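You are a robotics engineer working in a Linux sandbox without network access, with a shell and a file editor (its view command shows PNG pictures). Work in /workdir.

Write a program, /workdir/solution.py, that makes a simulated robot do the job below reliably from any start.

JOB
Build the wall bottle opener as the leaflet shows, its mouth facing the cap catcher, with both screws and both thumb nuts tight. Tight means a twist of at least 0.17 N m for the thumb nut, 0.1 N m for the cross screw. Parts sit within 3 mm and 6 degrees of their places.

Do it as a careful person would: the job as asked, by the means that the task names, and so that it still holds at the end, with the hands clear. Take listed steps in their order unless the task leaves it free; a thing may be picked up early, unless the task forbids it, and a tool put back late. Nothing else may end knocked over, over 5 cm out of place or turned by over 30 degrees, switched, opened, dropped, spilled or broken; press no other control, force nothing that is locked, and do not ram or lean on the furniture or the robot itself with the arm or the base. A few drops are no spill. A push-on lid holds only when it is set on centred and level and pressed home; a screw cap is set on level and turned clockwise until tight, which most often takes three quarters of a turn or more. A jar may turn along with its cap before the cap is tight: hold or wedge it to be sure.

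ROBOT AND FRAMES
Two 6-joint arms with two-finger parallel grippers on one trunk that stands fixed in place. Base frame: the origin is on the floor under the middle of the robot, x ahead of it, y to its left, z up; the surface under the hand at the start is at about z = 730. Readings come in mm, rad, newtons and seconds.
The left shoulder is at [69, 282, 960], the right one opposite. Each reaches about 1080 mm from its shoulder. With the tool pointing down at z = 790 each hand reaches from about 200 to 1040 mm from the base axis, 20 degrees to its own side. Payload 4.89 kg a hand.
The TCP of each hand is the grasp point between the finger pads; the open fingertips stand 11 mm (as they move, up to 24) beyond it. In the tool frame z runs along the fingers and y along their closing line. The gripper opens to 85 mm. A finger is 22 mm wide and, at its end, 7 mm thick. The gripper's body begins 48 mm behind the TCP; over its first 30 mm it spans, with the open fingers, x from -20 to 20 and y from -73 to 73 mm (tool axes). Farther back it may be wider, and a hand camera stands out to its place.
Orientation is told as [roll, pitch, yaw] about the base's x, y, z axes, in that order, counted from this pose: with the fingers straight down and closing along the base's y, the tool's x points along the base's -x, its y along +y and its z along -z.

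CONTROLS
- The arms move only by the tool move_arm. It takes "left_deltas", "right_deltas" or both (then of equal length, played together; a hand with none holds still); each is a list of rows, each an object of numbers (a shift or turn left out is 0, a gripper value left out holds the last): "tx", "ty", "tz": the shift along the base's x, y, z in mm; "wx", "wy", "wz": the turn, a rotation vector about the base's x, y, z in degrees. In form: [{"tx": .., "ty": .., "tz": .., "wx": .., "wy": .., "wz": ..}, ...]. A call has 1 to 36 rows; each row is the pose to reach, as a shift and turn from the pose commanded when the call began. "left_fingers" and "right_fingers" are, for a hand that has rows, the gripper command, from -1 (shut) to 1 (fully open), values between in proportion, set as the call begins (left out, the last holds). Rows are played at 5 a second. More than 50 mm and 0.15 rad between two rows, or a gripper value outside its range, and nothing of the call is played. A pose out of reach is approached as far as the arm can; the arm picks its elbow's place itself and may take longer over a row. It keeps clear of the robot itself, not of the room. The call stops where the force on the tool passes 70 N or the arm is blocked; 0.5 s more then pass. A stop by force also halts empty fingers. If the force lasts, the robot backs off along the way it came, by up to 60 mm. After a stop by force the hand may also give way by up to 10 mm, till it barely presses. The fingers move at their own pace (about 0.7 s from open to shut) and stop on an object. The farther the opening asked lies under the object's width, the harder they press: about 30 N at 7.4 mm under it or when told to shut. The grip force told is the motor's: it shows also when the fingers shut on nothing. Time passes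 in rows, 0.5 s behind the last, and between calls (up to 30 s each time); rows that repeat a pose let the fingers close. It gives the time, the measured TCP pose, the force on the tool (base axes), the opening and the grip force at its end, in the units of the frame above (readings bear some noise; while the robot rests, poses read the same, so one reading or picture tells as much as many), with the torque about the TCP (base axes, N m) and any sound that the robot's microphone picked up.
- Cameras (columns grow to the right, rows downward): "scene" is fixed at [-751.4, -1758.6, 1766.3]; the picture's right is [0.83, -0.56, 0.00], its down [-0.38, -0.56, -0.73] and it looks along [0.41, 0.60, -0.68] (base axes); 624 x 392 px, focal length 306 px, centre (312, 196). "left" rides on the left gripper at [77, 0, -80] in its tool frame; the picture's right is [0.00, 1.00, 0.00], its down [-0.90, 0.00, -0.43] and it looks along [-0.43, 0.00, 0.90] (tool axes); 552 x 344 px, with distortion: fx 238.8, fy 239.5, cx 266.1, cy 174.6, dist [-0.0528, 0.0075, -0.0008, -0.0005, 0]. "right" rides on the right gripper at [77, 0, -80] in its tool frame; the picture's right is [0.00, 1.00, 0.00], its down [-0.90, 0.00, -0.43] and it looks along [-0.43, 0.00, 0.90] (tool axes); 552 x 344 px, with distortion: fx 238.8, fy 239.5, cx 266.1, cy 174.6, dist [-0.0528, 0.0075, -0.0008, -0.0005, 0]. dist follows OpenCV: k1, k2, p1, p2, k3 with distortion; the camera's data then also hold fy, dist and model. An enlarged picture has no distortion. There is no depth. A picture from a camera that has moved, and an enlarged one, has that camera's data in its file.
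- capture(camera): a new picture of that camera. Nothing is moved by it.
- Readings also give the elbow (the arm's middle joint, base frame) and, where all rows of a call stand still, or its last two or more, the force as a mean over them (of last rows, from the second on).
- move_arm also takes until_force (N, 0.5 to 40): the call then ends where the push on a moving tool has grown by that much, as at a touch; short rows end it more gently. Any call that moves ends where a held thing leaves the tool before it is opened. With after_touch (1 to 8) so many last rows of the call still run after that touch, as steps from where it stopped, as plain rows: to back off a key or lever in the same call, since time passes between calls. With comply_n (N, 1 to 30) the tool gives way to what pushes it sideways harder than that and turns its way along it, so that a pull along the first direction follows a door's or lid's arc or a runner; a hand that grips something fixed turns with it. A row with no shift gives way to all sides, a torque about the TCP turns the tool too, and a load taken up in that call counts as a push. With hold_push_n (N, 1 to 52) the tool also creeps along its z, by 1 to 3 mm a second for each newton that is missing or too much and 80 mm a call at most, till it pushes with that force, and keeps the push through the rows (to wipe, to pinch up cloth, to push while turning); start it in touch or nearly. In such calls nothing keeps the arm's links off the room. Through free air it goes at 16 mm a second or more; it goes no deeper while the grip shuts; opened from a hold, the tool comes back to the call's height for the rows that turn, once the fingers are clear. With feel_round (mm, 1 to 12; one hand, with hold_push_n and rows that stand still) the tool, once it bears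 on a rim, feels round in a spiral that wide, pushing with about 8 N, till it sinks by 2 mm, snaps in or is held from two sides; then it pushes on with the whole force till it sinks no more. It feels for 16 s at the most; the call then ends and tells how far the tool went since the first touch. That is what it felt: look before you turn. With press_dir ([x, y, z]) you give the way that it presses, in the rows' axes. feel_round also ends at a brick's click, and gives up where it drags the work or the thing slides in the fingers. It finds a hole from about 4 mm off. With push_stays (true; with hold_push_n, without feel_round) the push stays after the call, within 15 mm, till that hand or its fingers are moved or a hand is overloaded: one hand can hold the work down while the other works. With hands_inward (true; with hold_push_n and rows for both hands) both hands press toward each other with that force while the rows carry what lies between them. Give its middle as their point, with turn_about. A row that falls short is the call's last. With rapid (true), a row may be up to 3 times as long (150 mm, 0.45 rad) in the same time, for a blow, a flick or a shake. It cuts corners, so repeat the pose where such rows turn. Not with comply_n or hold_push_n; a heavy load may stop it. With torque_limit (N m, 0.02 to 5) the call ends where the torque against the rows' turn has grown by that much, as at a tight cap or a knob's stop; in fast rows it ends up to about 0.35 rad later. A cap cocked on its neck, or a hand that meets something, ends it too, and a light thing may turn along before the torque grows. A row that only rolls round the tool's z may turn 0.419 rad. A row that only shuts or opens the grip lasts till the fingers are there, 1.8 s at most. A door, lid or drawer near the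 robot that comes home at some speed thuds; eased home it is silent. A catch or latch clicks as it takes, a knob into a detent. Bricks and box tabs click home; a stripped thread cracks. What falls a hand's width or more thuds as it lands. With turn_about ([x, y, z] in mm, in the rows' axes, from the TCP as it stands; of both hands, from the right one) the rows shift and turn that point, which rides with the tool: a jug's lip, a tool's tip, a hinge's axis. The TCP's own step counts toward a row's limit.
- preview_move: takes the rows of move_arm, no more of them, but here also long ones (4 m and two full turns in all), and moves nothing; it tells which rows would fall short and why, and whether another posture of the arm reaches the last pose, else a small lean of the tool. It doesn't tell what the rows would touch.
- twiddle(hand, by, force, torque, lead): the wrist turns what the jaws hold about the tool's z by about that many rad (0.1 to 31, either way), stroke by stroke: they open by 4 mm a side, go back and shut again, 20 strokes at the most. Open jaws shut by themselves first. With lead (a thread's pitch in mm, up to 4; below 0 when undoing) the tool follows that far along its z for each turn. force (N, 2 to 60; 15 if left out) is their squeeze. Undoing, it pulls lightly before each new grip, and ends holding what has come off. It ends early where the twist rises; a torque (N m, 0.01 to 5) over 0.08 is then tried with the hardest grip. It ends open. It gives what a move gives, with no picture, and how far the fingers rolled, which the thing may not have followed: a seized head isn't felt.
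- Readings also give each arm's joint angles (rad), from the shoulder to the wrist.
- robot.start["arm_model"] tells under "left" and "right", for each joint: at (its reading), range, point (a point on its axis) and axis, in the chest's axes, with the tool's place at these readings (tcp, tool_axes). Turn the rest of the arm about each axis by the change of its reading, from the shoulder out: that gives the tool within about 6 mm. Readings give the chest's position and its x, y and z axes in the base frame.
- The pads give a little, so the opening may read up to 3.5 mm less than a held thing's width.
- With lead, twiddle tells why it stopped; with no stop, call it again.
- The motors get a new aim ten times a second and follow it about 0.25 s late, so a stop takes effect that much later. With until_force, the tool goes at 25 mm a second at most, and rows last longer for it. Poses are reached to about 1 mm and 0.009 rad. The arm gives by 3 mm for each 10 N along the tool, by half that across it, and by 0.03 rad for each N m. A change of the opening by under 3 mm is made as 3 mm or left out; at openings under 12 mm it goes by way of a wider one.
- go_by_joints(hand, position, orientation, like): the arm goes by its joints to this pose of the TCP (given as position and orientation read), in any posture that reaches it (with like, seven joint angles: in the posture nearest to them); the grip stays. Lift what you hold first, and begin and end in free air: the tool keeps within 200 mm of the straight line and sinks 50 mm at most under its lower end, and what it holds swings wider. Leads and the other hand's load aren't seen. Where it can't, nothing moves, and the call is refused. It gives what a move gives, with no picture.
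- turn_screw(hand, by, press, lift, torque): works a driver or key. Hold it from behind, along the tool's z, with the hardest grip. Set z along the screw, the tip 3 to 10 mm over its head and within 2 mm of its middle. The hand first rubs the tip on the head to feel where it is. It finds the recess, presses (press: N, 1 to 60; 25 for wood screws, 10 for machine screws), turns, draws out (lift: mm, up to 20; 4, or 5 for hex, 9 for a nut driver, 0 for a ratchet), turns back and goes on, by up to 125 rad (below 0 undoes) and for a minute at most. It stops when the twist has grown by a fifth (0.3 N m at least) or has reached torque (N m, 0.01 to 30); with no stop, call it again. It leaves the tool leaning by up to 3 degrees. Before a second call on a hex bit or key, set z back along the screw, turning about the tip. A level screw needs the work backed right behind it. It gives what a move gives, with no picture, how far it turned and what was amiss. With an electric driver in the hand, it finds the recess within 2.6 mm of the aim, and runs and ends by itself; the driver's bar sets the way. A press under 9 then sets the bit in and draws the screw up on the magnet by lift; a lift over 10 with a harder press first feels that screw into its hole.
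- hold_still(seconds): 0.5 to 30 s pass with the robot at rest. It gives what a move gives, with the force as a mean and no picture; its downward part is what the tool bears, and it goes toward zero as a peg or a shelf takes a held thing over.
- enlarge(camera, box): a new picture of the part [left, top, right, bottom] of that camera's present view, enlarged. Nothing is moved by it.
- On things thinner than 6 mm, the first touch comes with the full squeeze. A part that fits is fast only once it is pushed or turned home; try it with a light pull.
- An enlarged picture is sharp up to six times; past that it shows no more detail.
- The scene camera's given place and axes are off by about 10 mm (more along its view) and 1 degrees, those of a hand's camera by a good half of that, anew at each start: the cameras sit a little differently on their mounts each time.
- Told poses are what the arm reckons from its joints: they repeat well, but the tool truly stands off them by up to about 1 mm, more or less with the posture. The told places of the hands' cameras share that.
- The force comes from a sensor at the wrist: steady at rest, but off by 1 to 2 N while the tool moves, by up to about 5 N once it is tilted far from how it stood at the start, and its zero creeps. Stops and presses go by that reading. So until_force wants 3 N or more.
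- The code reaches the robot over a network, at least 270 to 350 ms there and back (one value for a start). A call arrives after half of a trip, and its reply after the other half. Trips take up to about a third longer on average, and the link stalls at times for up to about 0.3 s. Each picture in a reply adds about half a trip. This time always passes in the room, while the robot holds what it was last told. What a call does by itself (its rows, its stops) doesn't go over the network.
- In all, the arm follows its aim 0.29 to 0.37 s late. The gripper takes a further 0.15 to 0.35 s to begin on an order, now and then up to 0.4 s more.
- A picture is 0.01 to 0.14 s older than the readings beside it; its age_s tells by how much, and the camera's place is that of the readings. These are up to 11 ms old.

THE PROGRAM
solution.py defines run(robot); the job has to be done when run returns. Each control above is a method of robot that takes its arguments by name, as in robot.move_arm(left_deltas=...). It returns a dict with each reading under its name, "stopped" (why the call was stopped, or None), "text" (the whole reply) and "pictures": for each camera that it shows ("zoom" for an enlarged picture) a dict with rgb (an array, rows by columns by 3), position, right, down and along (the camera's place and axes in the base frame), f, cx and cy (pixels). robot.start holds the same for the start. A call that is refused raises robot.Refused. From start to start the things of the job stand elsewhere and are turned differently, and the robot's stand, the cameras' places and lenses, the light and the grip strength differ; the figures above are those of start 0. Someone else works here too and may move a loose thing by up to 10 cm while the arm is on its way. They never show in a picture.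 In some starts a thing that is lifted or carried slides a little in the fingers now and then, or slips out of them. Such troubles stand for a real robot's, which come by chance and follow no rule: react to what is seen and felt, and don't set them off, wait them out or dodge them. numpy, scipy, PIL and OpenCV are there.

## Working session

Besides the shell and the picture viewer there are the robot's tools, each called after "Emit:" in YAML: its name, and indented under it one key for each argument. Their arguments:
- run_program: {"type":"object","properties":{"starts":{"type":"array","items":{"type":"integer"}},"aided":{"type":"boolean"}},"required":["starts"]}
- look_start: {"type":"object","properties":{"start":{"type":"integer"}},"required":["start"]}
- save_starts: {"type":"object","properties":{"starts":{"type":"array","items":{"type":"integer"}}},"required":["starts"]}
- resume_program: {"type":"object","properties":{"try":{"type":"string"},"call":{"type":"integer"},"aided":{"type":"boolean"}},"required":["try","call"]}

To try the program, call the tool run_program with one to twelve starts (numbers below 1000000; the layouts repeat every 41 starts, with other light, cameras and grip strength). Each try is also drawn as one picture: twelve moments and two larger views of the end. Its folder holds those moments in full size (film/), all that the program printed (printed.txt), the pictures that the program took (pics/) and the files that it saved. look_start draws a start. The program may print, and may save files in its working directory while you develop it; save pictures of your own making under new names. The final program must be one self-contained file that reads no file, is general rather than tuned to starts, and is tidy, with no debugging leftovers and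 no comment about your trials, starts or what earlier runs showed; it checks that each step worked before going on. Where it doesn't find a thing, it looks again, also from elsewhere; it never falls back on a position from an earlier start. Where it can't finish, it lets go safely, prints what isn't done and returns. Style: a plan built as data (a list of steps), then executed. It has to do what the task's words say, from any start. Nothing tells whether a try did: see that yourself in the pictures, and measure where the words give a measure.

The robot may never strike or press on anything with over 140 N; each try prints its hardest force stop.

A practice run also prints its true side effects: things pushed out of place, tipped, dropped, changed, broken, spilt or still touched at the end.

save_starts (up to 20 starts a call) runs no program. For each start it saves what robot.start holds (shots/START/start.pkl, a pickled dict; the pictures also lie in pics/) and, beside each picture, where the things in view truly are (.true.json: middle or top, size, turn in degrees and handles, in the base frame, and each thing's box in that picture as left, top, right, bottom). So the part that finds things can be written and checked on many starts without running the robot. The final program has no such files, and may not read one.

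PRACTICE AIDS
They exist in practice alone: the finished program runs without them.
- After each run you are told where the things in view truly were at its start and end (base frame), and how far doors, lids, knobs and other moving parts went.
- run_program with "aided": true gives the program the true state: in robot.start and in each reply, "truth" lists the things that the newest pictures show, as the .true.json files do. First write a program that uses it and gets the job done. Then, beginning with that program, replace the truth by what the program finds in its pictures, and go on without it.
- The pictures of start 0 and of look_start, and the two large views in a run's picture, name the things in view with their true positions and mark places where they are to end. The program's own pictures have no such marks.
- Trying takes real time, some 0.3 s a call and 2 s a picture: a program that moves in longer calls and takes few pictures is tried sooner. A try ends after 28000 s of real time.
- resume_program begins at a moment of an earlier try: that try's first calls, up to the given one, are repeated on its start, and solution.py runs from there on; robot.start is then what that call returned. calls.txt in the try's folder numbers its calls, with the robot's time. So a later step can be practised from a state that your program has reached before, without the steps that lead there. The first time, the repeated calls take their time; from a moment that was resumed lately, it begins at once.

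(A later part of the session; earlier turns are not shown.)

```bash
cd /workdir && cat src/h_jobs.py
```

```text
# ---------------------------------------------------------------------------------------------------------------------
# The jobs
# ---------------------------------------------------------------------------------------------------------------------

KEEP_OUT = vec(900, 490)
SCREW_TORQUE, NUT_TORQUE = 0.18, 0.25
SCREW_TRAVEL, NUT_TRAVEL = 6.2, STUD_TOP - SLAT_TOP


@dataclass
class Recess:
    """An opening that a part's foot has to enter: the height of its rim over the part's place, the foot's half sizes,
    the tilts that put one corner ahead along x and y, the height at which the part counts as in, and the corners that
    may lead."""
    rim: float
    half: tuple
    tilts: tuple
    inside: float = 0.0
    corners: tuple = ((1, 1), (1, -1), (-1, 1), (-1, -1))


@dataclass(eq=False)
class Step:
    """What to do and how to tell that it is done. For a part: its place in the board's frame, the recesses that it
    enters, and how far above its place it may stand till it is screwed down. The work can go on without a step that is
    not vital."""
    text: str
    do: object
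    done: object
    kind: Kind = None
    place: np.ndarray = None
    recesses: tuple = ()
    travel: float = 0.0
    vital: bool = True

    def goals(self, bench):
        heights = np.linspace(self.travel, 0, 4 if self.travel else 1)
        return [shifted(bench.board.pose @ self.place, Z * height) for height in heights]


def survey(bench, _):
    """Finds the board, sets both cameras right by it, and then finds everything else. The leaflet of the next workplace
    stands in line with this one, and the hands keep out of all the room that it may take."""
    def add(kind, needed=True):
        thing = Thing(kind, pose(MEETING), lost=True)
        bench.spot(thing, views)
        if needed or not thing.lost:
            bench.things.append(thing)
        return thing

    bench.things = []
    views = bench.overview()
    if add(BOARD).lost:
        raise Setback("the backboard is not to be seen")
    add(LEAFLET, needed=False)
    for hand in bench.hands[::-1]:
        bench.calibrate(hand, first=hand is bench.hands[-1])
    for view in views:
        view.mount()
    bench.things = [bench.board]
    leaflet = add(LEAFLET, needed=False)
    front = KEEP_OUT[0] if leaflet.lost else leaflet.pose[0, 3] - 15
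    bench.things.append(Thing(LEAFLET, flat(front, KEEP_OUT[1] + 210, TABLE)))
    rack = add(RACK, needed=False)
    for kind in (SIDE, SIDE, BOTTOM) if rack.lost else ():
        add(kind)
    if not rack.lost:
        bench.things += panels_in(bench, rack, views)
    for kind in (NUT_BOARD, SCREW_BLOCK):
        add(kind, needed=False)
    for kind in (OPENER, SLAT, SLAT, NUT, NUT):
        add(kind)
    bench.inspect(add(DRIVER))
    for kind in (SCREW, SCREW):
        add(kind)
    bench.surveyed = True
    DEV.surveyed(bench)  # DEV


def panels_in(bench, rack, views):
    """The three panels in their rack; the bottom is the one that best fits the smaller outline."""
    slots = [rack.pose @ pose((x, 0, RACK_FLOOR)) for x in RACK_SLOTS]
    fits = [[bench.fit(Thing(kind, T), views, (2, 2, 0, 0, 0, 2)) for kind in (SIDE, BOTTOM)] for T in slots]
    odd = np.argmax([bottom.support - side.support for side, bottom in fits])
    return [Thing(BOTTOM, bottom.pose) if i == odd else Thing(SIDE, side.pose) for i, (side, bottom) in enumerate(fits)]


def driving_pose(hand, tip):
    """The tool's pose with the driver upright and its tip at a point."""
    return pose(tip + Z * DRIVER_BUTT[0].tool[2, 3], tool_axes(hand.heading(tip)))


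def driving_spare(bench, hand):
    """How much reach a hand has to spare with the driver over the screws."""
    poses = np.array([driving_pose(hand, apply(bench.board.pose, (POCKET_X, y, 50))) for y in both(SCREW_Y)])
    return next((spare for spare in range(40, -100, -2) if hand.reaches(poses, spare).all()), -100)


def draw_board_near(bench, point, distance):
    """Draws a point of the board toward the hand that is nearer to it."""
    bench.inspect(bench.board)
    hand = min(bench.hands, key=lambda hand: np.linalg.norm(apply(bench.board.pose, point) - hand.base))
    bench.shove(bench.board, apply(bench.board.pose, [point + X * x for x in (0, -25, 25, -50, 50)]), distance, [hand])
    bench.inspect(bench.board)


def see_board(bench, views):
    start = shifted(bench.board.pose, Z * (TABLE - bench.board.pose[2, 3]))
    seen = bench.fit(bench.board, views, (5, 5, 0.3, 0, 0, 3), start=start, about=start, enough=0.72,
                     sweeps=[slips(1, 3, 6, 12), slips(0, 3, 6, 12, 18, 24), slips(5, 2, 4) + slips(1, 3)])
    DEV.seen("board", bench.board, seen)  # DEV
    if seen.support > 0.45:
        bench.board.pose = seen.pose
    return seen.support > 0.45


def sight(bench, hand, place, T):
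    """Brings the load to a pose over its place, till the board and the load are both seen there as expected."""
    for _ in range(6):
        held = hand.load.held
        tool = bench.board.pose @ place @ T @ inv(held)
        distance, angle = gap(tool, hand.aim)
        there = distance < 75 and angle < 40
        if there:
            hand.approach(tool, step=6)
        else:
            bench.travel(hand, shifted(tool, Z * np.clip(STUD_TOP + 12 - (place @ T)[2, 3], 15, 62)))
        if not see_board(bench, [hand.look(apply(bench.board.pose, place[:3, 3]), 200)]):
            bench.inspect(bench.board)
            continue
        bench.check_load(hand)
        if max(gap(held, hand.load.held)) > 5 and bench.face(hand, [bench.board.pose @ place], hardness=2) is None:
            raise Setback(f"the {hand.load.thing.kind.name} sits badly in the fingers")
        distance, angle = gap(bench.board.pose @ place @ T @ inv(hand.load.held), hand.aim)
        if there and distance < 8 and angle < 6:
            return
    raise Setback("the board or the load keeps moving")


def aim_at(bench, hand, place, rim):
    sight(bench, hand, place, pose(Z * (rim + 10)))
    hand.settle(bench.board.pose @ place @ pose(Z * (rim + 4)) @ inv(hand.load.held))


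def over(bench, hand, place):
    """The load's pose, counted from its place."""
    return inv(bench.board.pose @ place) @ hand.pose @ hand.load.held


def highest(bench, hand, place, height=0.0):
    """How far the load's highest corner is above a height over its place. Close to that the load is looked at, for it
    may have tilted in the fingers."""
    if over(bench, hand, place)[2, 3] < height + 3:
        bench.check_load(hand)
    corners = hand.load.thing.kind.corners
    return (apply(over(bench, hand, place), corners) - corners)[:, 2].max() - height


def back_off(bench, hand, place, height):
    hand.move(shifted(hand.pose, Z * max(height - over(bench, hand, place)[2, 3], 3)), step=6)


def corner_first(bench, hand, place, recess, choice):
    """Lowers one corner of the load into a recess, pushes it sideways into the recess's corner and levels the load.
    Tells whether the hand had the room and the reach for that."""
    margin, dipped = 1.8, recess.rim - 1.8

    def tilted(signs, share, outward, height):
        corner = vec(*(signs * recess.half), 0)
        R = turn(share * vec(-signs[1] * recess.tilts[1], signs[0] * recess.tilts[0], 0))
        return pose(corner + vec(*(outward * signs * np.sign(recess.tilts)), height), R) @ pose(-corner)

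    def tools(*poses):
        return np.array([bench.board.pose @ place @ T @ inv(hand.load.held) for T in poses])

    def ease_of(signs):
        ends = tools(tilted(signs, 1, 0, recess.rim + 75), tilted(signs, 1, 0, dipped))
        room = bench.relief().room(hand, ends, hand.opening, hand.opening).min()
        possible = hand.reaches(ends).all() and room > 1
        return 100 * possible + 10 * hand.reaches(ends, 20).all() - ends[0, 2, 2] + min(room, 10) / 10

    corners = [signs for signs in sorted(vec(*recess.corners), key=ease_of, reverse=True) if ease_of(signs) > 100]
    if not corners:
        return False
    signs = corners[choice % len(corners)]
    sight(bench, hand, place, tilted(signs, 1, -margin, recess.rim + 9))
    path = [tilted(signs, 1, -margin, dipped + h) for h in (7, 4, 2, 0.5, 0, 0)]
    path += [tilted(signs, 1, margin * s, dipped) for s in (-0.5, 0, 0.5, 1, 1)]
    path += [tilted(signs, 1 - s, margin, dipped - s * min(recess.rim / 3, 3)) for s in np.linspace(0.125, 1, 8)]
    path += [tilted(signs, 0, margin * s, recess.inside + h) for s, h in ((0.8, 0), (0.4, -1.5), (0, -1.5), (0, -1.5))]
    path = list(tools(*path))
    hand.play(hand.between(hand.aim, path[0], 6, 4) + path[1:], pressing=True, until_force=25)
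    return True


def press_in(bench, hand, place, recess):
    """Gets the load into a close recess, by turns corner first and straight down, till it is seen to be in all
    round."""
    def is_in():
        top = highest(bench, hand, place, recess.inside)
        DEV.log("press_in", hand.load.thing.kind.name, recess.rim, attempt, "highest", top, "at", over(bench, hand, place)[:3, 3], "force", hand.force)  # DEV
        return top < max(2.6, (recess.rim - recess.inside) / 2)

    for attempt in range(10):
        if attempt % 2 or not corner_first(bench, hand, place, recess, attempt // 2):
            aim_at(bench, hand, place, recess.rim)
            hand.feel(-Z * (recess.rim - recess.inside + 6.5), 4, step=1.5)
        if is_in():
            return
        hand.wiggle(1.5 + 0.5 * (attempt // 2 % 3), 0.8)
        hand.feel(-Z * (over(bench, hand, place)[2, 3] - recess.inside + 2.5), 4, step=1.5)
        if is_in():
            return
        back_off(bench, hand, place, recess.rim + 9)
    raise Setback(f"the {hand.load.thing.kind.name} would not go in")


def lower(bench, hand, place, rim, twist=0.0):
    """Lowers the load from over the rim of a hole or the top of a stud, and wiggles it till it is down."""
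    for _ in range(3):
        aim_at(bench, hand, place, rim)
        for width in (1.2, 1.8, 2.4, None):
            hand.feel(-Z * (over(bench, hand, place)[2, 3] + 3.5), 4, step=2.5)
            DEV.log("lower", hand.load.thing.kind.name, "at", over(bench, hand, place)[:3, 3], "force", hand.force)  # DEV
            down = over(bench, hand, place)[2, 3] < 1.8
            if down and (hand.load.thing.kind.turned or highest(bench, hand, place) < 3.2):
                return
            if width:
                hand.wiggle(width, twist)
        back_off(bench, hand, place, rim + 10)
    raise Setback(f"the {hand.load.thing.kind.name} would not go in")


def pick(bench, step):
    """Takes up a part for a step and tells with which hand; None if the part is found to be in its place."""
    put_driver_down(bench)
    kind = step.kind
    loose = [thing for thing in bench.all(kind) if thing.place is None]
    thing = min(loose, key=lambda thing: (not thing.lost, thing.home is None, thing.middle[0]))

    def finish(relief, spare=5):
        return hold_costs(relief, bench.hands, step.goals(bench)[0], kind, hardness=2, spare=spare)[0] + kind.unfit

    for spare in (20 if bench.stuck else 5, 5, 5):
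        if np.isinf(finish(bench.relief(thing), spare)).all():
            draw_board_near(bench, step.place[:3, 3], 18)
    goals = step.goals(bench)
    hand = bench.fetch(thing, finish, goals)
    if hand is None:
        thing.place = shifted(step.place, Z * step.travel)
    elif bench.face(hand, goals[:1], hardness=2) is None:
        raise Setback(f"the {kind.name} sits badly in the fingers")
    return hand


def confirm(bench, step, thing):
    """Looks whether a part is in its place, and tells how far above it; if it is not, the part counts as loose
    again."""
    bench.update()
    place, thing.place = thing.place, None
    views = bench.look_at(thing.middle, 2 * thing.kind.radius + 70)
    if not views:
        raise Setback(f"no hand can look at the {thing.kind.name}")
    if see_board(bench, views):
        bench.align(views)
    goals, reaches = step.goals(bench), (2, 1.5, 1, 0.6) if thing.kind.turned else (4, 3, 2, 1, 0.7)
    fits = [bench.fit(thing, views, (2, 2, 2, 4, 4, 4), reaches, goal) for goal in goals]
    seen = max(fits, key=lambda seen: seen.support * seen.count)
    DEV.confirmed(bench, thing, seen, goals)  # DEV
    thing.pose = seen.pose
    shows = seen.support >= (0.3 if thing.kind.turned else 0.5)
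    if not (shows and any(sits_at(thing.kind, seen.pose, goal) for goal in goals)):
        raise Setback(f"the {thing.kind.name} is not in its place")
    thing.place = place
    return (apply(seen.pose, thing.kind.middle) - apply(goals[-1], thing.kind.middle))[2]


def leave(bench, step, hand):
    thing = hand.load.thing
    bench.let_go(hand, 7)
    thing.place = shifted(step.place, Z * step.travel)
    confirm(bench, step, thing)


def is_fitted(bench, step):
    return bench.fitted(step.kind, step.place) is not None


def is_tight(bench, step):
    return is_fitted(bench, step) and bench.fitted(step.kind, step.place).tight


def take_stock(bench, _):
    """Looks at the board and, if it has been knocked aside, at each part that nothing holds on it yet."""
    views = bench.look_at(bench.board.middle, 340)
    if not (views and see_board(bench, views)):
        bench.inspect(bench.board)
        for step in (step for step in PLAN[::-1] if step.kind and is_fitted(bench, step)):
            if step.kind is NUT or is_tight(bench, step):
                break
            with suppress(Setback):
                confirm(bench, step, bench.fitted(step.kind, step.place))
    bench.upset = False


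def seat_part(bench, step):
    """Slats that are in the way are taken off first."""
    for slat in bench.all(SLAT):
        if slat.place is not None:
            slat.place = None
            bench.move_aside(slat)
    hand = pick(bench, step)
    if hand:
        for recess in step.recesses:
            press_in(bench, hand, step.place, recess)
        leave(bench, step, hand)


def lay_slat(bench, step):
    hand = pick(bench, step)
    if hand:
        lower(bench, hand, step.place, STUD_TOP - NOTCH_FLOOR, twist=1.0)
        leave(bench, step, hand)


def set_screw(bench, step):
    hand = pick(bench, step)
    if hand:
        lower(bench, hand, shifted(step.place, Z * step.travel), FLANGE + 0.5)
        leave(bench, step, hand)


def take_driver(bench):
    """Gets the driver into the fingers, from behind, of a hand that reaches the screws. The other hand gives it that
    way, holding it by its collar."""
    if not bench.holder(DRIVER):
        for least in (8, 2, 2, None):
            spares = np.array([[driving_spare(bench, hand.mate)] for hand in bench.hands])
            if least and spares.max() < least:
                draw_board_near(bench, X * POCKET_X, min(18 - spares.max(), 35))
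        costs = np.where(spares >= 0, np.maximum(24 - spares, 0) / 4, np.inf) + DRIVER.unfit
        bench.hand_over(bench.fetch(bench.all(DRIVER)[0], lambda _: costs), DRIVER_BUTT)
    return bench.holder(DRIVER)


def put_driver_down(bench):
    hand = bench.holder(DRIVER)
    if hand:
        home = hand.load.thing.home
        costs, _ = holds(bench.relief(), hand.mate, home, DRIVER, DRIVER_COLLAR)
        grips = [grip for grip, cost in zip(DRIVER_COLLAR, costs) if cost <= costs.min() + 0.3]
        bench.lay(bench.hand_over(hand, grips), home)
        bench.inspect(bench.all(DRIVER)[0])


def driver_is_back(bench, _):
    return not bench.holder(DRIVER) and all(
        driver.home is None or not driver.lost and angle_between(driver.pose[:3, 2], driver.home[:3, 2]) < 20
        and np.linalg.norm(driver.middle - apply(driver.home, DRIVER.middle)) < 25 for driver in bench.all(DRIVER))


def return_driver(bench, step):
    driver = bench.all(DRIVER)[0]
    put_driver_down(bench)
    if not driver_is_back(bench, step):
        home = driver.home
        hand = bench.fetch(driver, lambda relief: hold_costs(relief, bench.hands, home, DRIVER)[0], [home])
        if hand:
            bench.lay(hand, home)
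            bench.inspect(driver)


def find_tip(bench, hand, point):
    """Finds how the driver sits in the hand that has it over the board: by that hand's camera, which cannot tell how it
    leans toward itself, and by the other hand's camera from the side."""
    watcher, driver = hand.mate, hand.load.thing
    if not bench.watch(hand, point + Z * 70):
        raise Setback(f"the {watcher.side} hand cannot watch the screwdriver")
    wide, side = watcher.look(bench.board.middle - Z * 20, 260), watcher.look(apply(driver.pose, Z * 60), 140)
    bench.align([wide])
    side.frame = wide.frame
    views = [hand.look(apply(driver.pose, Z * 20), 70), side]
    rough = bench.fit(driver, views, (1.5, 0.7, 2, 1, 1.5, 0), (3, 2, 1.5, 1, 0.7), about=hand.pads,
                      sweeps=[slips(3, 1.5, 3, 4.5), slips(4, 1.5, 3, 4.5, 6), slips(2, 4, 8, 12)], enough=0.75)
    seen = bench.fit(driver, views, (0.5, 0.3, 0.5, 0.5, 0.5, 0), (2, 1.5, 1, 0.6), rough.pose, hand.pads,
                     shape=SHAFT_SHAPE, sweeps=[slips(3, 0.8), slips(4, 0.8)], enough=0.75)
    DEV.tip(hand, rough, seen)  # DEV
    if max(rough.support, seen.support) < 0.35:
        raise Setback("the screwdriver's tip is not to be seen")
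    hand.load.held = inv(hand.pose) @ seen.pose


def poise(bench, hand, point):
    """Brings the driver's tip to a point in the board's frame, with the tool upright."""
    def tool(lift):
        tip = apply(bench.board.pose, point + Z * lift)
        R = tool_axes(hand.heading(tip))
        return pose(tip - R @ hand.load.held[:3, 3], R)

    for _ in range(3):
        if gap(tool(24), hand.aim)[0] > 30:
            bench.travel(hand, tool(24))
        else:
            hand.move(tool(24))
        if see_board(bench, [hand.look(apply(bench.board.pose, point), 200)]):
            find_tip(bench, hand, apply(bench.board.pose, point))
            hand.move(tool(24))
            hand.move(tool(5), step=8)
            return hand.settle(tool(0))
        bench.inspect(bench.board)
    raise Setback("the board is not where it was seen")


def drive_screw(bench, step):
    """Turns a screw till it twists back and the driver's tip is as low as the head of a screw that is home."""
    screw, hand, idle = bench.fitted(SCREW, step.place), take_driver(bench), 0
    for _ in range(10):
        to_go = screw.place[2, 3] - step.place[2, 3]
        poise(bench, hand, apply(step.place, Z * (SCREW_LENGTH + 7 + to_go * 0.8)))
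        x, y, crept = hand.load.held[:3, 3] - Z * DRIVER_BUTT[0].tool[2, 3]
        if np.hypot(x, y) > (6 if idle else 11) or not -15 < crept < 6:
            bench.hand_over(bench.hand_over(hand, DRIVER_COLLAR[:2]), DRIVER_BUTT)
            continue
        reply = hand.use("turn_screw", by=80, press=10, lift=4, torque=SCREW_TORQUE)
        DEV.log("turn_screw", "tip", over(bench, hand, step.place)[:3, 3], "held", hand.load.held[:3, 3], DEV.said(reply))  # DEV
        above_head = over(bench, hand, step.place)[2, 3] - SCREW_LENGTH
        screw.tight = "twist" in (reply["stopped"] or "") and -2.5 < above_head < 7.3
        screw.place = shifted(step.place, Z * (0 if screw.tight else max(to_go - reply["turned"] / (2 * np.pi), 0)))
        hand.move(shifted(hand.aim, Z * 24), step=8)
        if screw.tight:
            return
        idle = idle + 1 if reply["turned"] < 2 else 0
        if idle == 3:
            break
    put_driver_down(bench)
    confirm(bench, step, screw)
    raise Setback("the screw would not go tight")


def offer_nut(bench, hand, step):
    """Sets the nut that is held on the top of its stud."""
    aim_at(bench, hand, step.place, step.travel)
    held = hand.load.held
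    if np.hypot(*apply(held, NUT.middle)[:2]) > 2 or angle_between(held[:3, 2], -Z) > 5:
        raise Setback("the thumb nut sits badly in the fingers")
    hand.feel(-Z * 9, 3.5, step=2)
    DEV.log("nut at", over(bench, hand, step.place)[:3, 3], "held", held[:3, 3], angle_between(held[:3, 2], -Z))  # DEV
    hand.load.thing.place, hand.load = shifted(step.place, Z * step.travel), None


def reach_for_nut(bench, step):
    """Brings a hand's open fingers round a nut that is on its stud."""
    nut = bench.fitted(NUT, step.place)
    place = shifted(step.place, Z * max(confirm(bench, step, nut), 0))
    costs, tools = hold_costs(bench.relief(nut), bench.hands, bench.board.pose @ place, NUT)
    h, g = np.unravel_index((costs + NUT.unfit).argmin(), costs.shape)
    hand, on_board = bench.hands[h], inv(bench.board.pose) @ tools[h, g]
    bench.travel(hand, shifted(tools[h, g], Z * 35), 40)
    see_board(bench, [hand.look(nut.middle, 200)])
    hand.settle(shifted(bench.board.pose @ on_board, Z * 16))
    hand.feel(-Z * 16)
    return hand


def fit_nut(bench, step):
    hand = None if is_fitted(bench, step) else pick(bench, step)
    if hand:
        offer_nut(bench, hand, step)
    else:
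        hand = reach_for_nut(bench, step)
    for _ in range(5):
        reply = hand.use("twiddle", by=25, lead=1.0, torque=NUT_TORQUE)
        DEV.log("twiddle", hand.opening, DEV.said(reply))  # DEV
        if reply["stopped"] or hand.opening < 25:
            break
    hand.fingers(40)
    hand.move(shifted(hand.aim, Z * 35), step=12)
    nut = bench.fitted(NUT, step.place)
    height = confirm(bench, step, nut)
    if height > 3.2 or "torque" not in (reply["stopped"] or ""):
        raise Setback("the thumb nut is not tight")
    nut.place, nut.tight = step.place, True
```

```bash
cd /workdir && cat src/e_plan.py src/i_run.py
```

```text
# ---------------------------------------------------------------------------------------------------------------------
# Room for the arm, and the choice of grips
# ---------------------------------------------------------------------------------------------------------------------

MAP_CORNER, MAP_SIZE = vec(300, -800), (1000, 1600)
NEAREST_X = 480.0


@dataclass(eq=False)
class Thing:
    """Its place, in the board's frame, is set once it is fitted, and its home is where the robot first took it from. Of
    a lost thing the pose is only where it last was."""
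    kind: Kind
    pose: np.ndarray
    place: np.ndarray = None
    home: np.ndarray = None
    lost: bool = False
    tight: bool = False

    @property
    def middle(self):
        return apply(self.pose, self.kind.middle)

    @property
    def boxes(self):
        return [(self.pose @ T, box) for T, box in self.kind.bulk]


FINGER = np.r_[skin(block(both(11), (0, 7), (-7, 0)), 5), skin(block(both(11), (0, 14), (-38, -7)), 6)]
KNUCKLE = np.r_[skin(block(both(14), (0, 26), (-52, -39)), 13), skin(block(both(20), (0, 30), (-72, -58)), 14)]
BODY = np.concatenate(
    [skin(box, 18) for box in (block(both(20), both(68), (-98, -66)), block((-57, -30), both(18), (-125, -83)),
                               block((60, 99), both(14), (-118, -83)))]
    + [[39 * along(a) + z * Z for a in range(0, 360, 24) for z in range(-205, -99, 21)]])
BALL = 48 * unit(np.array([p for p in itertools.product((-1, 0, 1), (-1, 0, 1), (-1, 0)) if any(p)], float))


def carried(poses, points):
    return points @ np.swapaxes(poses[:, :3, :3], 1, 2) + poses[:, None, :3, 3]


class Relief:
    """The height of everything on the table, mm by mm."""

    def __init__(self, things):
        self.heights = np.full(MAP_SIZE, TABLE, np.float32)
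        self.widened = {0: self.heights}
        for thing in things:
            for T, box in thing.boxes:
                self.add(T, box)

    def add(self, T, box):
        corners = apply(T, corners_of(box))[:, :2] - MAP_CORNER
        low, high = (np.clip(c, 0, MAP_SIZE).astype(int) for c in (corners.min(0), corners.max(0) + 2))
        x, y = np.mgrid[low[0]:high[0], low[1]:high[1]]
        feet = apply(inv(T), np.stack([x + MAP_CORNER[0], y + MAP_CORNER[1], 0 * x], -1))
        up = np.where(np.abs(T[2, :3]) < 1e-9, 1e-9, T[2, :3])
        a, b = (box[0] - feet) / up, (box[1] - feet) / up
        bottom, top = np.minimum(a, b).max(-1), np.maximum(a, b).min(-1)
        self.heights[x, y] = np.maximum(self.heights[x, y], np.where(top >= bottom, top, 0))

    def at(self, points, margin=0):
        """The greatest height within a margin of each point."""
        if margin not in self.widened:
            self.widened[margin] = cv2.dilate(
                self.heights, cv2.getStructuringElement(cv2.MORPH_ELLIPSE, (2 * margin + 1,) * 2))
        cells = np.clip(np.round(points[..., :2] - MAP_CORNER), 0, np.subtract(MAP_SIZE, 1)).astype(int)
        return self.widened[margin][cells[..., 0], cells[..., 1]]

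    def above(self, points, margin):
        return (points[..., 2] - self.at(points, margin)).min(-1)

    def room(self, hand, poses, width, opening, margin=1):
        """How far the hand could sink from each pose while its fingers are anywhere from a width to an opening."""
        def pair(points, span):
            points = points + vec(0, span / 2, fingertip(width))
            return np.r_[points, points * vec(1, -1, 1)]

        if len(poses) == 0:
            return np.zeros(0)
        spans = np.linspace(width, opening, 2 + int(opening - width) // 16)
        fingers = np.concatenate([pair(FINGER, span) for span in spans])
        middle, ahead, link = hand.wrist(poses)
        elbow_side = hand.sign * np.cross(Z, ahead)
        forearm_end = [middle - 105 * link + s * elbow_side for s in (0, 45, 90, 135)]
        joints = np.stack([middle, middle - 50 * link] + forearm_end, 1)
        return np.min([self.above(carried(poses, fingers), margin),
                       self.above(carried(poses, np.r_[pair(KNUCKLE, opening), BODY]), 8) - 4,
                       self.above((joints[:, :, None] + BALL).reshape(len(poses), -1, 3), 20) - 15], axis=0)

    def shows(self, point, eye):
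        path = point + np.outer(np.arange(4, 200, 2), unit(eye - point))
        return self.above(path, 0) > 0


def way_in(tool):
    """The way that the fingers come down on a thing: as steeply as they can without moving along their closing line."""
    closing = tool[..., :3, 1]
    return unit(closing * closing[..., 2:] - Z)


def failures(poses, shunned):
    """How many of the shunned tool poses are much the same as each of these."""
    return sum(np.abs((poses - tool)[..., :3, :] * (40, 40, 40, 1)).max((-1, -2)) < 8 for tool in shunned)


def holds(relief, hand, T, kind, grips, hardness=1.0, spare=0.0, shunned=()):
    """For each grip, the best tool pose for a thing at this pose, and its cost; that is infinite if none will do. Spare
    is the reach to be kept in hand; below zero it also lets the fingers graze. Shunned tool poses have failed
    before."""
    poses = T @ np.array(kind.twins)[:, None] @ np.array([grip.tool for grip in grips])
    widths, skew = np.array([grip.width for grip in grips]), np.abs(poses[..., 2, 1])
    usable = (skew < (0.3 if kind.turned else 0.8)) & (poses[..., 2, 2] < -0.4)
    usable[usable] = hand.reaches(poses[usable], spare) & hand.reaches(shifted(poses[usable], Z * 70), spare)
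    costs = np.full(usable.shape, np.inf)
    for width in set(widths[usable.any(0)]):
        chosen = usable & (widths == width)
        chosen[chosen] = relief.room(hand, poses[chosen], width, width + 6) > 0.3 + min(spare, 0)
        for back in (12, 30):
            askew = chosen & (skew > 0.3)
            chosen[askew] = relief.room(hand, shifted(poses[askew], -back * way_in(poses[askew])), width, width + 6) > 0
        tools = poses[chosen]
        lean = np.degrees(np.arccos(np.clip(-tools[:, 2, 2], -1, 1)))
        costs[chosen] = (hardness * (lean / 45) ** 2 + 10 * skew[chosen]
                         + 0.8 * (relief.room(hand, tools, width, width + 9, margin=3) < 0)
                         + 0.5 * ~hand.reaches(tools, 25) + 0.4 * (hand.roll(tools) / 170) ** 2)
    costs += 2 * failures(poses, shunned)
    best = costs.argmin(0), np.arange(len(grips))
    return costs[best] + [grip.cost / 2 for grip in grips], poses[best]


def hold_costs(relief, hands, T, kind, **options):
    costs, poses = zip(*[holds(relief, hand, T, kind, kind.grips, **options) for hand in hands])
    return np.array(costs), np.array(poses)


@dataclass
class Leg:
    """One carry: by this hand in this grip, from a tool pose to a stop on the table or, with no stop, to its goal."""
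    hand: Hand
    grip: Grip
    tool: np.ndarray
    stop: np.ndarray


def next_leg(relief, hands, thing, finish, stops, shunned=()):
    """The first carry of the cheapest way to get a thing into a grip for its job, or None. Finish is what the job costs
    with each hand in each grip. Stops are pairs of the pose in which it is let go and the pose in which it then
    lies."""
    kind, stop_cost = thing.kind, 2.5
    first, tools = hold_costs(relief, hands, thing.pose, kind, shunned=shunned)
    options = [(first + finish, None)]
    if np.isfinite(first.min()) and (first + finish).min() > first.min() + finish.min() + stop_cost:
        arrive = np.array([hold_costs(relief, hands, T, kind)[0] for T, _ in stops])
        leave = np.array([costs if T is then else hold_costs(relief, hands, then, kind)[0]
                          for costs, (T, then) in zip(arrive, stops)])
        onward, between = (leave + finish).min((1, 2)), (leave[:, None] + arrive[None]).min((2, 3))
        for _ in range(2):
            onward = np.minimum(onward, (between + onward + stop_cost).min(1))
        options += [(first + costs + stop_cost + rest, T) for (T, _), costs, rest in zip(stops, arrive, onward)]
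    costs, stop = min(options, key=lambda option: option[0].min())
    h, g = np.unravel_index(costs.argmin(), costs.shape)
    return Leg(hands[h], kind.grips[g], tools[h, g], stop) if np.isfinite(costs.min()) else None


def rake(relief, others, hand, thing, anchor, distance, toward=None):
    """A way to shift a point of a thing with shut fingers, toward a heading or else toward the hand: its cost, the
    tool's pose behind the thing and its shift. Others is the relief without the thing."""
    floor = others.at(thing.middle)
    outward, options = heading_of(anchor - hand.base), [(np.inf, None, None)]
    asides, ahead = ((0, -30, 30, -60, 60, -90, 90), outward + 180) if toward is None else ((0, -30, 30), toward)
    for aside, lean, yaw in itertools.product(asides, (0, 12, 24, 36, 45), (0, 90, -90)):
        way, R = along(ahead + aside), tool_axes(outward + wrap(ahead + aside - outward, 180) + yaw, lean, outward)
        lowest = ((corners_of(block(both(11), both(7), (0, fingertip(0))))) @ R[2]).min()
        start = pose(np.r_[(anchor - fingertip(0) * R[:, 2])[:2], floor + 1.5 - lowest], R)
        behind = shifted(start[None], -np.outer(np.arange(6, thing.kind.radius + 40, 3), way))
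        clear = relief.room(hand, behind, 0, 0, margin=3) > 0.5
        start = behind[clear.argmax()]
        path = shifted(start[None], np.outer(np.arange(0, distance + 12, 4), way))
        if (clear.any() and anchor[0] + way[0] * distance > NEAREST_X and hand.reaches(path).all()
                and hand.reaches(shifted(start, Z * 70)) and others.room(hand, path, 0, 0).min() > 0.5):
            options.append(((lean / 30) ** 2 + (aside / 45) ** 2 + (yaw == 0) / 3, start, way * (distance + 5)))
    return min(options, key=lambda option: option[0])


# ---------------------------------------------------------------------------------------------------------------------
# The plan
# ---------------------------------------------------------------------------------------------------------------------

TRIES = 12
SCREW_PLACES = [flat(POCKET_X, y, POCKET_FLOOR + FLANGE - SCREW_SHANK) for y in both(SCREW_Y)]
POCKET = Recess(BOARD_TOP - POCKET_FLOOR, (26, 40), (3, 2.5))
SIDE_GROOVE = Recess(BOARD_TOP - GROOVE_FLOOR, (5, 52), (13, 2.5))
BETWEEN_SIDES = Recess(NOTCH_FLOOR - GROOVE_FLOOR, (5, 46.5), (0, 3), inside=40)
BOTTOM_GROOVE = Recess(BOARD_TOP - GROOVE_FLOOR, (5, 46.5), (13, 0), corners=((1, 1), (1, -1)))


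def pair(text, do, done, kind, places, *more, **named):
    return [Step(text.format(which), do, done, kind, place, *more, **named)
            for which, place in zip(("first", "second"), places)]


PLAN = [
    Step("look over the table", survey, lambda bench, _: bench.surveyed),
    Step("look for harm after a setback", take_stock, lambda bench, _: not bench.upset or bench.holder(DRIVER),
         vital=False),
    Step("seat the opener in its pocket", seat_part, is_fitted, OPENER, flat(POCKET_X, 0, POCKET_FLOOR), (POCKET,)),
    *pair("set the {} screw in its hole", set_screw, is_fitted, SCREW, SCREW_PLACES, travel=SCREW_TRAVEL),
    *pair("drive the {} screw tight", drive_screw, is_tight, SCREW, SCREW_PLACES, travel=SCREW_TRAVEL),
    Step("put the screwdriver back", return_driver, driver_is_back, vital=False),
    *pair("stand the {} side panel in its groove", seat_part, is_fitted, SIDE,
          [flat(SIDE_X, y, GROOVE_FLOOR, 90) for y in both(SIDE_Y)], (SIDE_GROOVE,)),
    Step("stand the bottom panel in its groove", seat_part, is_fitted, BOTTOM, flat(BOTTOM_X, 0, GROOVE_FLOOR),
         (BETWEEN_SIDES, BOTTOM_GROOVE)),
    *pair("lay the {} slat over its stud", lay_slat, is_fitted, SLAT, [flat(x, 0, NOTCH_FLOOR) for x in STUDS_X]),
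    *pair("run the {} thumb nut tight", fit_nut, is_tight, NUT, [flat(x, 0, SLAT_TOP) for x in STUDS_X],
          travel=NUT_TRAVEL, vital=False),
]


def free_hands(bench, keep_driver):
    """Lays aside what a setback has left in the hands. A driver that is ready for work may be kept."""
    if not keep_driver:
        with suppress(Setback):
            put_driver_down(bench)
    for hand in bench.hands:
        if hand.load and not (keep_driver and hand.load.grip in DRIVER_BUTT):
            bench.lay(hand)


def stand_clear(bench):
    """Empties the hands and moves them out of the way."""
    for _ in range(4):
        with suppress(Setback, bench.robot.Refused):
            free_hands(bench, keep_driver=False)
            for hand in bench.hands:
                bench.park(hand)
            return


def run(robot):
    """Always takes the first step that is not done, so that what has come undone is done again. Every fourth try at a
    step begins further back: the driver is taken anew, and the board is brought well within reach."""
    bench, tries = Bench(robot), Counter()
    while True:
        step = next((step for step in PLAN if (step.vital or tries[step] < TRIES) and not step.done(bench, step)), None)
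        if step is None or tries[step] == TRIES:
            break
        tries[step] += 1
        bench.stuck = tries[step] % 4 == 0
        DEV.step(bench, step)  # DEV
        try:
            free_hands(bench, keep_driver=not bench.stuck)
            step.do(bench, step)
        except (Setback, robot.Refused) as trouble:
            print(f"Could not {step.text}: {trouble}.")
            bench.upset = True
            DEV.trouble(trouble)  # DEV
        except Exception as trouble:  # DEV
            DEV.trouble(trouble, True)  # DEV
    stand_clear(bench)
    undone = [step.text for step in PLAN if not step.done(bench, step)]
    print("Not done: " + "; ".join(undone) + "." if undone else "The bottle opener is built.")
    DEV.end(bench)  # DEV
```

```bash
cd /workdir && sed -n 1,232p src/d_parts.py && sed -n 283,301p src/d_parts.py
```

```text
# ---------------------------------------------------------------------------------------------------------------------
# The parts. Each has its origin in the middle of its foot as it stands when fitted.
# ---------------------------------------------------------------------------------------------------------------------

BOARD_TOP, POCKET_FLOOR, GROOVE_FLOOR, NOTCH_FLOOR, SLAT_TOP, STUD_TOP = 20.0, 17.0, 14.0, 64.0, 76.0, 82.0
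POCKET_X, SCREW_Y, SIDE_X, SIDE_Y, BOTTOM_X, STUDS_X = -75.0, 31.0, 92.0, 52.0, 130.0, (66.0, 118.0)
FLANGE, HOOD_Y = 4.0, 21.0
HOOD = [(-23, 4), (-16.5, 22), (-5.5, 28.5), (8, 32), (22, 30), (22, 4)]


def both(half):
    return -half, half


def board_shape():
    shape = Shape()
    shape.solid(both(150), both(65), (0, BOARD_TOP), foot=False)
    shape.rim((POCKET_X - 26.6, POCKET_X + 26.6), both(40.6), BOARD_TOP)
    for s in (-1, 1):
        shape.line((39.6, 57.4 * s, BOARD_TOP), (144.4, 57.4 * s, BOARD_TOP))
        shape.line((39.6, 46.6 * s, BOARD_TOP), (124, 46.6 * s, BOARD_TOP))
        shape.line((39.6, 46.6 * s, BOARD_TOP), (39.6, 57.4 * s, BOARD_TOP))
        shape.line((BOTTOM_X + 5.4 * s, -46, BOARD_TOP), (BOTTOM_X + 5.4 * s, 46, BOARD_TOP))
        shape.ring(vec(POCKET_X, SCREW_Y * s, POCKET_FLOOR), 2.5, 12)
    for radius in (4.5, 8):
        shape.ring(vec(-131, 0, BOARD_TOP), radius)
    return shape


def opener_shape():
    shape = Shape()
    shape.solid(both(26), both(40), (0, FLANGE))
    shape.boxes += [block((-16, 21.5), both(HOOD_Y - 0.3), (3, 21)), block((-5, 21.5), both(HOOD_Y - 0.3), (3, 28))]
    faces = [unit(vec(a[1] - b[1], 0, b[0] - a[0])) for a, b in zip(HOOD, HOOD[1:])]
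    for s in (-1, 1):
        shape.ring(vec(0, SCREW_Y * s, FLANGE), 3.4, 14)
        for a, b, face in zip(HOOD, HOOD[1:], faces):
            shape.line((a[0], HOOD_Y * s, a[1]), (b[0], HOOD_Y * s, b[1]), Y * s, face, inset=0.5)
        shape.line((-23, HOOD_Y * s, FLANGE), (22, HOOD_Y * s, FLANGE), Y * s, Y * s)
        shape.line((22, 17 * s, FLANGE), (22, 17 * s, 21.5), X, X)
    shape.line((22, -HOOD_Y, 30), (22, HOOD_Y, 30), X, Z)
    shape.line((22, -17, 21.5), (22, 17, 21.5), X, X)
    return shape


def side_shape():
    shape = Shape(bevel=0.6)
    shape.boxes.append(block(both(4.8), both(51.8), (0.2, 49.8)))
    outline = [(-52, 0), (-52, 56), (-43.5, 56), (-43.5, 50), (-8.5, 50), (-8.5, 56), (8.5, 56), (8.5, 50), (43.5, 50),
               (43.5, 56), (52, 56), (52, 0), (-52, 0)]
    faces = [unit(vec(0, a[1] - b[1], b[0] - a[0])) for a, b in zip(outline, outline[1:])]
    for a, b, face, next_face in zip(outline, outline[1:], faces, faces[1:] + faces[:1]):
        shape.line((-5, *b), (5, *b), face, next_face, spacing=1.5)
        for s in (-1, 1):
            shape.line((5 * s, *a), (5 * s, *b), X * s, face)
    return shape


def plain_shape(x, y, z, hole=None):
    shape = Shape(bevel=0.6)
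    shape.solid(both(x / 2), both(y / 2), (0, z))
    if hole:
        shape.ring(Z * z, hole / 2)
        shape.ring(Z * 0, hole / 2, face=-Z)
    return shape


def leaflet_shape():
    shape = Shape()
    shape.line((0, -210, 0), (0, 210, 0), spacing=4)
    for y in both(210):
        shape.line((0, y, 0), apply(LEAFLET_LEAN, (0, y, 120)), spacing=4)
    return shape


LEAFLET_LEAN = pose(R=turn(Y * 20))
SCREW_SHAPE = Round([(0, 0), (2.1, 0), (2.8, 1.4), (2.8, 10.7), (5.45, 10.7), (5.45, 13.7), (3.8, 15.2), (0, 15.2)],
                    spacing=0.5)
NUT_SHAPE = Round([(0, 0), (6.5, 0), (6.5, 5), (12.3, 5), (12.3, 14.5), (11.5, 15), (0, 15)],
                  [(3.3, 15, (0, 1)), (3.3, 0, (0, -1))])
DRIVER_SHAPE = Round([(0, 0), (0.8, 0), (2.8, 2.6), (2.9, 98), (8, 98), (12.4, 103), (12.5, 123), (15.6, 140),
                      (16.3, 190), (14.5, 198), (10, 202), (4, 204), (0, 204)],
                     [(2.9, 15, (1, 0)), (12.5, 123, (1, 0)), (16.3, 187, (1, 0))], spacing=1.5)
SHAFT_SHAPE = Round([(0, 0), (0.8, 0), (2.8, 2.6), (2.9, 65)], [(2.9, 15, (1, 0))])


@dataclass(eq=False)
class Grip:
    """The tool's pose in a thing's frame, the width that it pinches, and whether the thing can be fitted in this
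    grip."""
    tool: np.ndarray
    width: float
    cost: float
    final: bool


def pinches(point, closing, approach, width, leans=(0,), spots=((0, 8),), cost=0.0, final=True):
    """Grips on a point, leaned about the closing line. A spot is where the point lies on the pads: how far toward
    their leading edge, and how far behind their tip."""
    grips = []
    for lean, (across, depth), flip in itertools.product(leans, spots, (1, -1)):
        z = turn(closing * lean) @ approach
        R = np.column_stack([np.cross(flip * closing, z), flip * closing, z])
        spot = vec(-across * flip * (np.sign(lean) or 1), 0, fingertip(width) - depth)
        grips.append(Grip(pose(vec(*point) - R @ spot, R), width, cost + abs(across) / 20, final))
    return grips


def all_round(size, closing, approach, cost):
    """Grips across a board of this size from every side, none so deep that the board would meet the palm."""
    grips = []
    for angle in np.arange(0, 360, 22.5):
        way = turn(closing * angle) @ approach
        point = Z * size[2] / 2 - way * max(np.abs(way) @ size / 2 - 25, 0)
        grips += pinches(point, closing, way, closing @ size, spots=[(0, 8)], cost=cost, final=False)
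    return grips


def by_the_edges(size, closing, face, offsets, cost):
    """Grips across a board that lies on either face, on the lower corners of the pads."""
    return [grip for way in (face, -face) for offset in offsets
            for grip in pinches(Z * size[2] / 2 + Y * offset + way * (face @ size / 2 - 3.5), closing, -way,
                                closing @ size, LEANS, [(6, 3.5)], cost + abs(offset) / 50, final=False)]


def half_turns(middle, *axes):
    return [np.eye(4)] + [pose(middle) @ pose(R=turn(180 * axis)) @ pose(-middle) for axis in axes]


def disc(radius, z):
    """Boxes that together make up a disc."""
    return [(flat(0, 0, 0, yaw), block(both(radius), both(0.42 * radius), z)) for yaw in (0, 45, 90, 135)]


def skin(box, spacing):
    """Points all over a box."""
    axes = [np.linspace(a, b, int(np.ceil((b - a) / spacing)) + 1) for a, b in box.T]
    points = np.array(list(itertools.product(*axes)))
    return points[np.any((points == box[0]) | (points == box[1]), axis=1)]


def upright(*boxes):
    return [(np.eye(4), box) for box in boxes]


@dataclass
class Coat:
    """Patches of surface in one material: their middles, and their normals scaled by their areas."""
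    material: str
    points: np.ndarray
    areas: np.ndarray


def box_coat(material, bulk, spacing):
    points, areas = [], []
    for (T, box), axis, end in itertools.product(bulk, range(3), (0, 1)):
        counts = np.where(np.arange(3) == axis, 1, np.maximum(np.round((box[1] - box[0]) / spacing), 2)).astype(int)
        size = np.where(np.arange(3) == axis, 1, (box[1] - box[0]) / counts)
        patches = box[0] + (np.array(list(np.ndindex(*counts))) + 0.5) * size
        patches[:, axis] = box[end, axis]
        points.append(apply(T, patches))
        areas.append(np.tile(T[:3, axis] * (2 * end - 1) * size.prod(), (len(patches), 1)))
    points, areas = np.concatenate(points), np.concatenate(areas)
    outside = np.ones(len(points), bool)
    for T, box in bulk:
        probes = apply(inv(T), points + 0.1 * unit(areas))
        outside &= np.any((probes < box[0]) | (probes > box[1]), axis=1)
    return Coat(material, points[outside], areas[outside])


def round_coat(material, shape, spacing, *heights):
    points, areas = [], []
    for a, b, (out, up) in zip(shape.outline, shape.outline[1:], shape.normals):
        rings = int(np.ceil(np.linalg.norm(b - a) / spacing))
        for radius, z in a + np.outer((np.arange(rings) + 0.5) / rings, b - a):
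            count = max(4, int(2 * np.pi * radius / spacing))
            for spoke in map(along, np.arange(count) * 360 / count):
                if not heights or any(low <= z <= high for low, high in heights):
                    points.append(radius * spoke + z * Z)
                    areas.append((out * spoke + up * Z) * 2 * np.pi * radius / count * np.linalg.norm(b - a) / rings)
    return Coat(material, np.array(points), np.array(areas))


@dataclass(eq=False)
class Kind:
    """Bulk is a list of (pose, box). Coats are what it shows of which material; one material's name stands for all of
    its bulk. Twins are the poses in which it is the same. Rests are the tilts, as rotation vectors, in which it can
    lie, topples are tilts from which it drops into the first rest, and perches are tilts in which it stays only by
    chance."""
    name: str
    shape: object
    bulk: list
    coats: object = ()
    grips: list = field(default_factory=list)
    twins: list = field(default_factory=lambda: [np.eye(4)])
    rests: list = field(default_factory=lambda: [Z * 0])
    topples: list = field(default_factory=list)
    perches: list = field(default_factory=list)
    weight: float = 0.5

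    def __post_init__(self):
        self.corners = np.concatenate([apply(T, corners_of(box)) for T, box in self.bulk])
        self.middle = (self.corners.min(0) + self.corners.max(0)) / 2
        self.radius = np.linalg.norm(self.corners - self.middle, axis=1).max()
        self.turned = isinstance(self.shape, Round)
        self.unfit = np.array([0 if grip.final else np.inf for grip in self.grips])
        self.skin = np.concatenate([apply(T, skin(box, 9)) for T, box in self.bulk])
        if isinstance(self.coats, str):
            self.coats = [box_coat(self.coats, self.bulk, self.radius / 6)]

    def spins(self, tilt):
        """Whether it looks the same from every side when it lies at this tilt."""
        return self.turned and abs(turn(tilt)[2, 2]) > 0.99

    def lowest(self, R):
        """How far above its origin its lowest point is, with these axes."""
        if self.turned:
            return (self.shape.outline @ vec(-np.hypot(*R[2, :2]), R[2, 2])).min()
        return (self.corners @ R[2]).min()

    def lying(self, R, x, y, floor=TABLE):
        """Its pose with these axes, its middle over a point and its lowest point on the floor."""
        return pose((*(vec(x, y) - R[:2] @ self.middle), floor - self.lowest(R)), R)


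SPINS = [flat(0, 0, 0, yaw) for yaw in range(0, 360, 15)]
LEANS = (0, -15, 15, -30, 30, -45, 45)
SCREW_SHANK, SCREW_HEAD, SCREW_LENGTH, SCREW_TILT = 10.7, 12.2, 15.2, 74.5
RACK_FLOOR, RACK_SLOTS = 8.0, (-48.0, 0.0, 48.0)
SIDE_SIZE, BOTTOM_SIZE, SLAT_SIZE = vec(10, 104, 56), vec(10, 93, 49), vec(34, 122, 12)
              [round_coat("green", DRIVER_SHAPE, 8, (98, 123), (187, 204)),
               round_coat("black", DRIVER_SHAPE, 8, (0, 15), (123, 187)),
               round_coat("steel", DRIVER_SHAPE, 8, (15, 98))],
              DRIVER_COLLAR + pinches((0, 0, 113), Y, -Z, 27, (60, 120), [(0, 6)], final=False)
              + pinches((0, 0, 160), Y, -Z, 32.6, range(45, 136, 15), [(0, 8)], final=False),
              SPINS, [Y * 87.3], weight=1.2)
RACK = Kind("panel rack", plain_shape(131, 70, 26),
            upright(block(both(65.5), both(35), (0, RACK_FLOOR)),
                    *[block(x, both(35), (0, 26)) for x in ((-65.5, -53.5), (-42.5, -5.5), (5.5, 42.5), (53.5, 65.5))]),
            [box_coat("maple", upright(*[block((x - 5, x + 5), both(50), (38, 59)) for x in RACK_SLOTS]), 12)])
SCREW_BLOCK = Kind("screw block", plain_shape(90, 40, 22), upright(block(both(45), both(20), (0, 22))), "walnut")
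NUT_BOARD = Kind("nut board", plain_shape(110, 50, 18),
                 upright(block(both(55), both(25), (0, 18)), block(both(30), both(3), (0, 26))), "walnut")
LEAFLET = Kind("leaflet", leaflet_shape(),
               [(LEAFLET_LEAN, block((0, 6), both(212), (0, 295))),
                (pose(X * 196) @ inv(LEAFLET_LEAN), block((-6, 0), both(212), (0, 280)))],
               [box_coat("paper", [(LEAFLET_LEAN, block((0, 0.1), y, z)) for y, z in
                                   ((both(210), (0, 10)), ((-210, -200), (10, 80)), ((200, 210), (10, 80)))], 12),
                box_coat("table", upright(block((-16, -4), both(225), (0, 0.1))), 16)])
```

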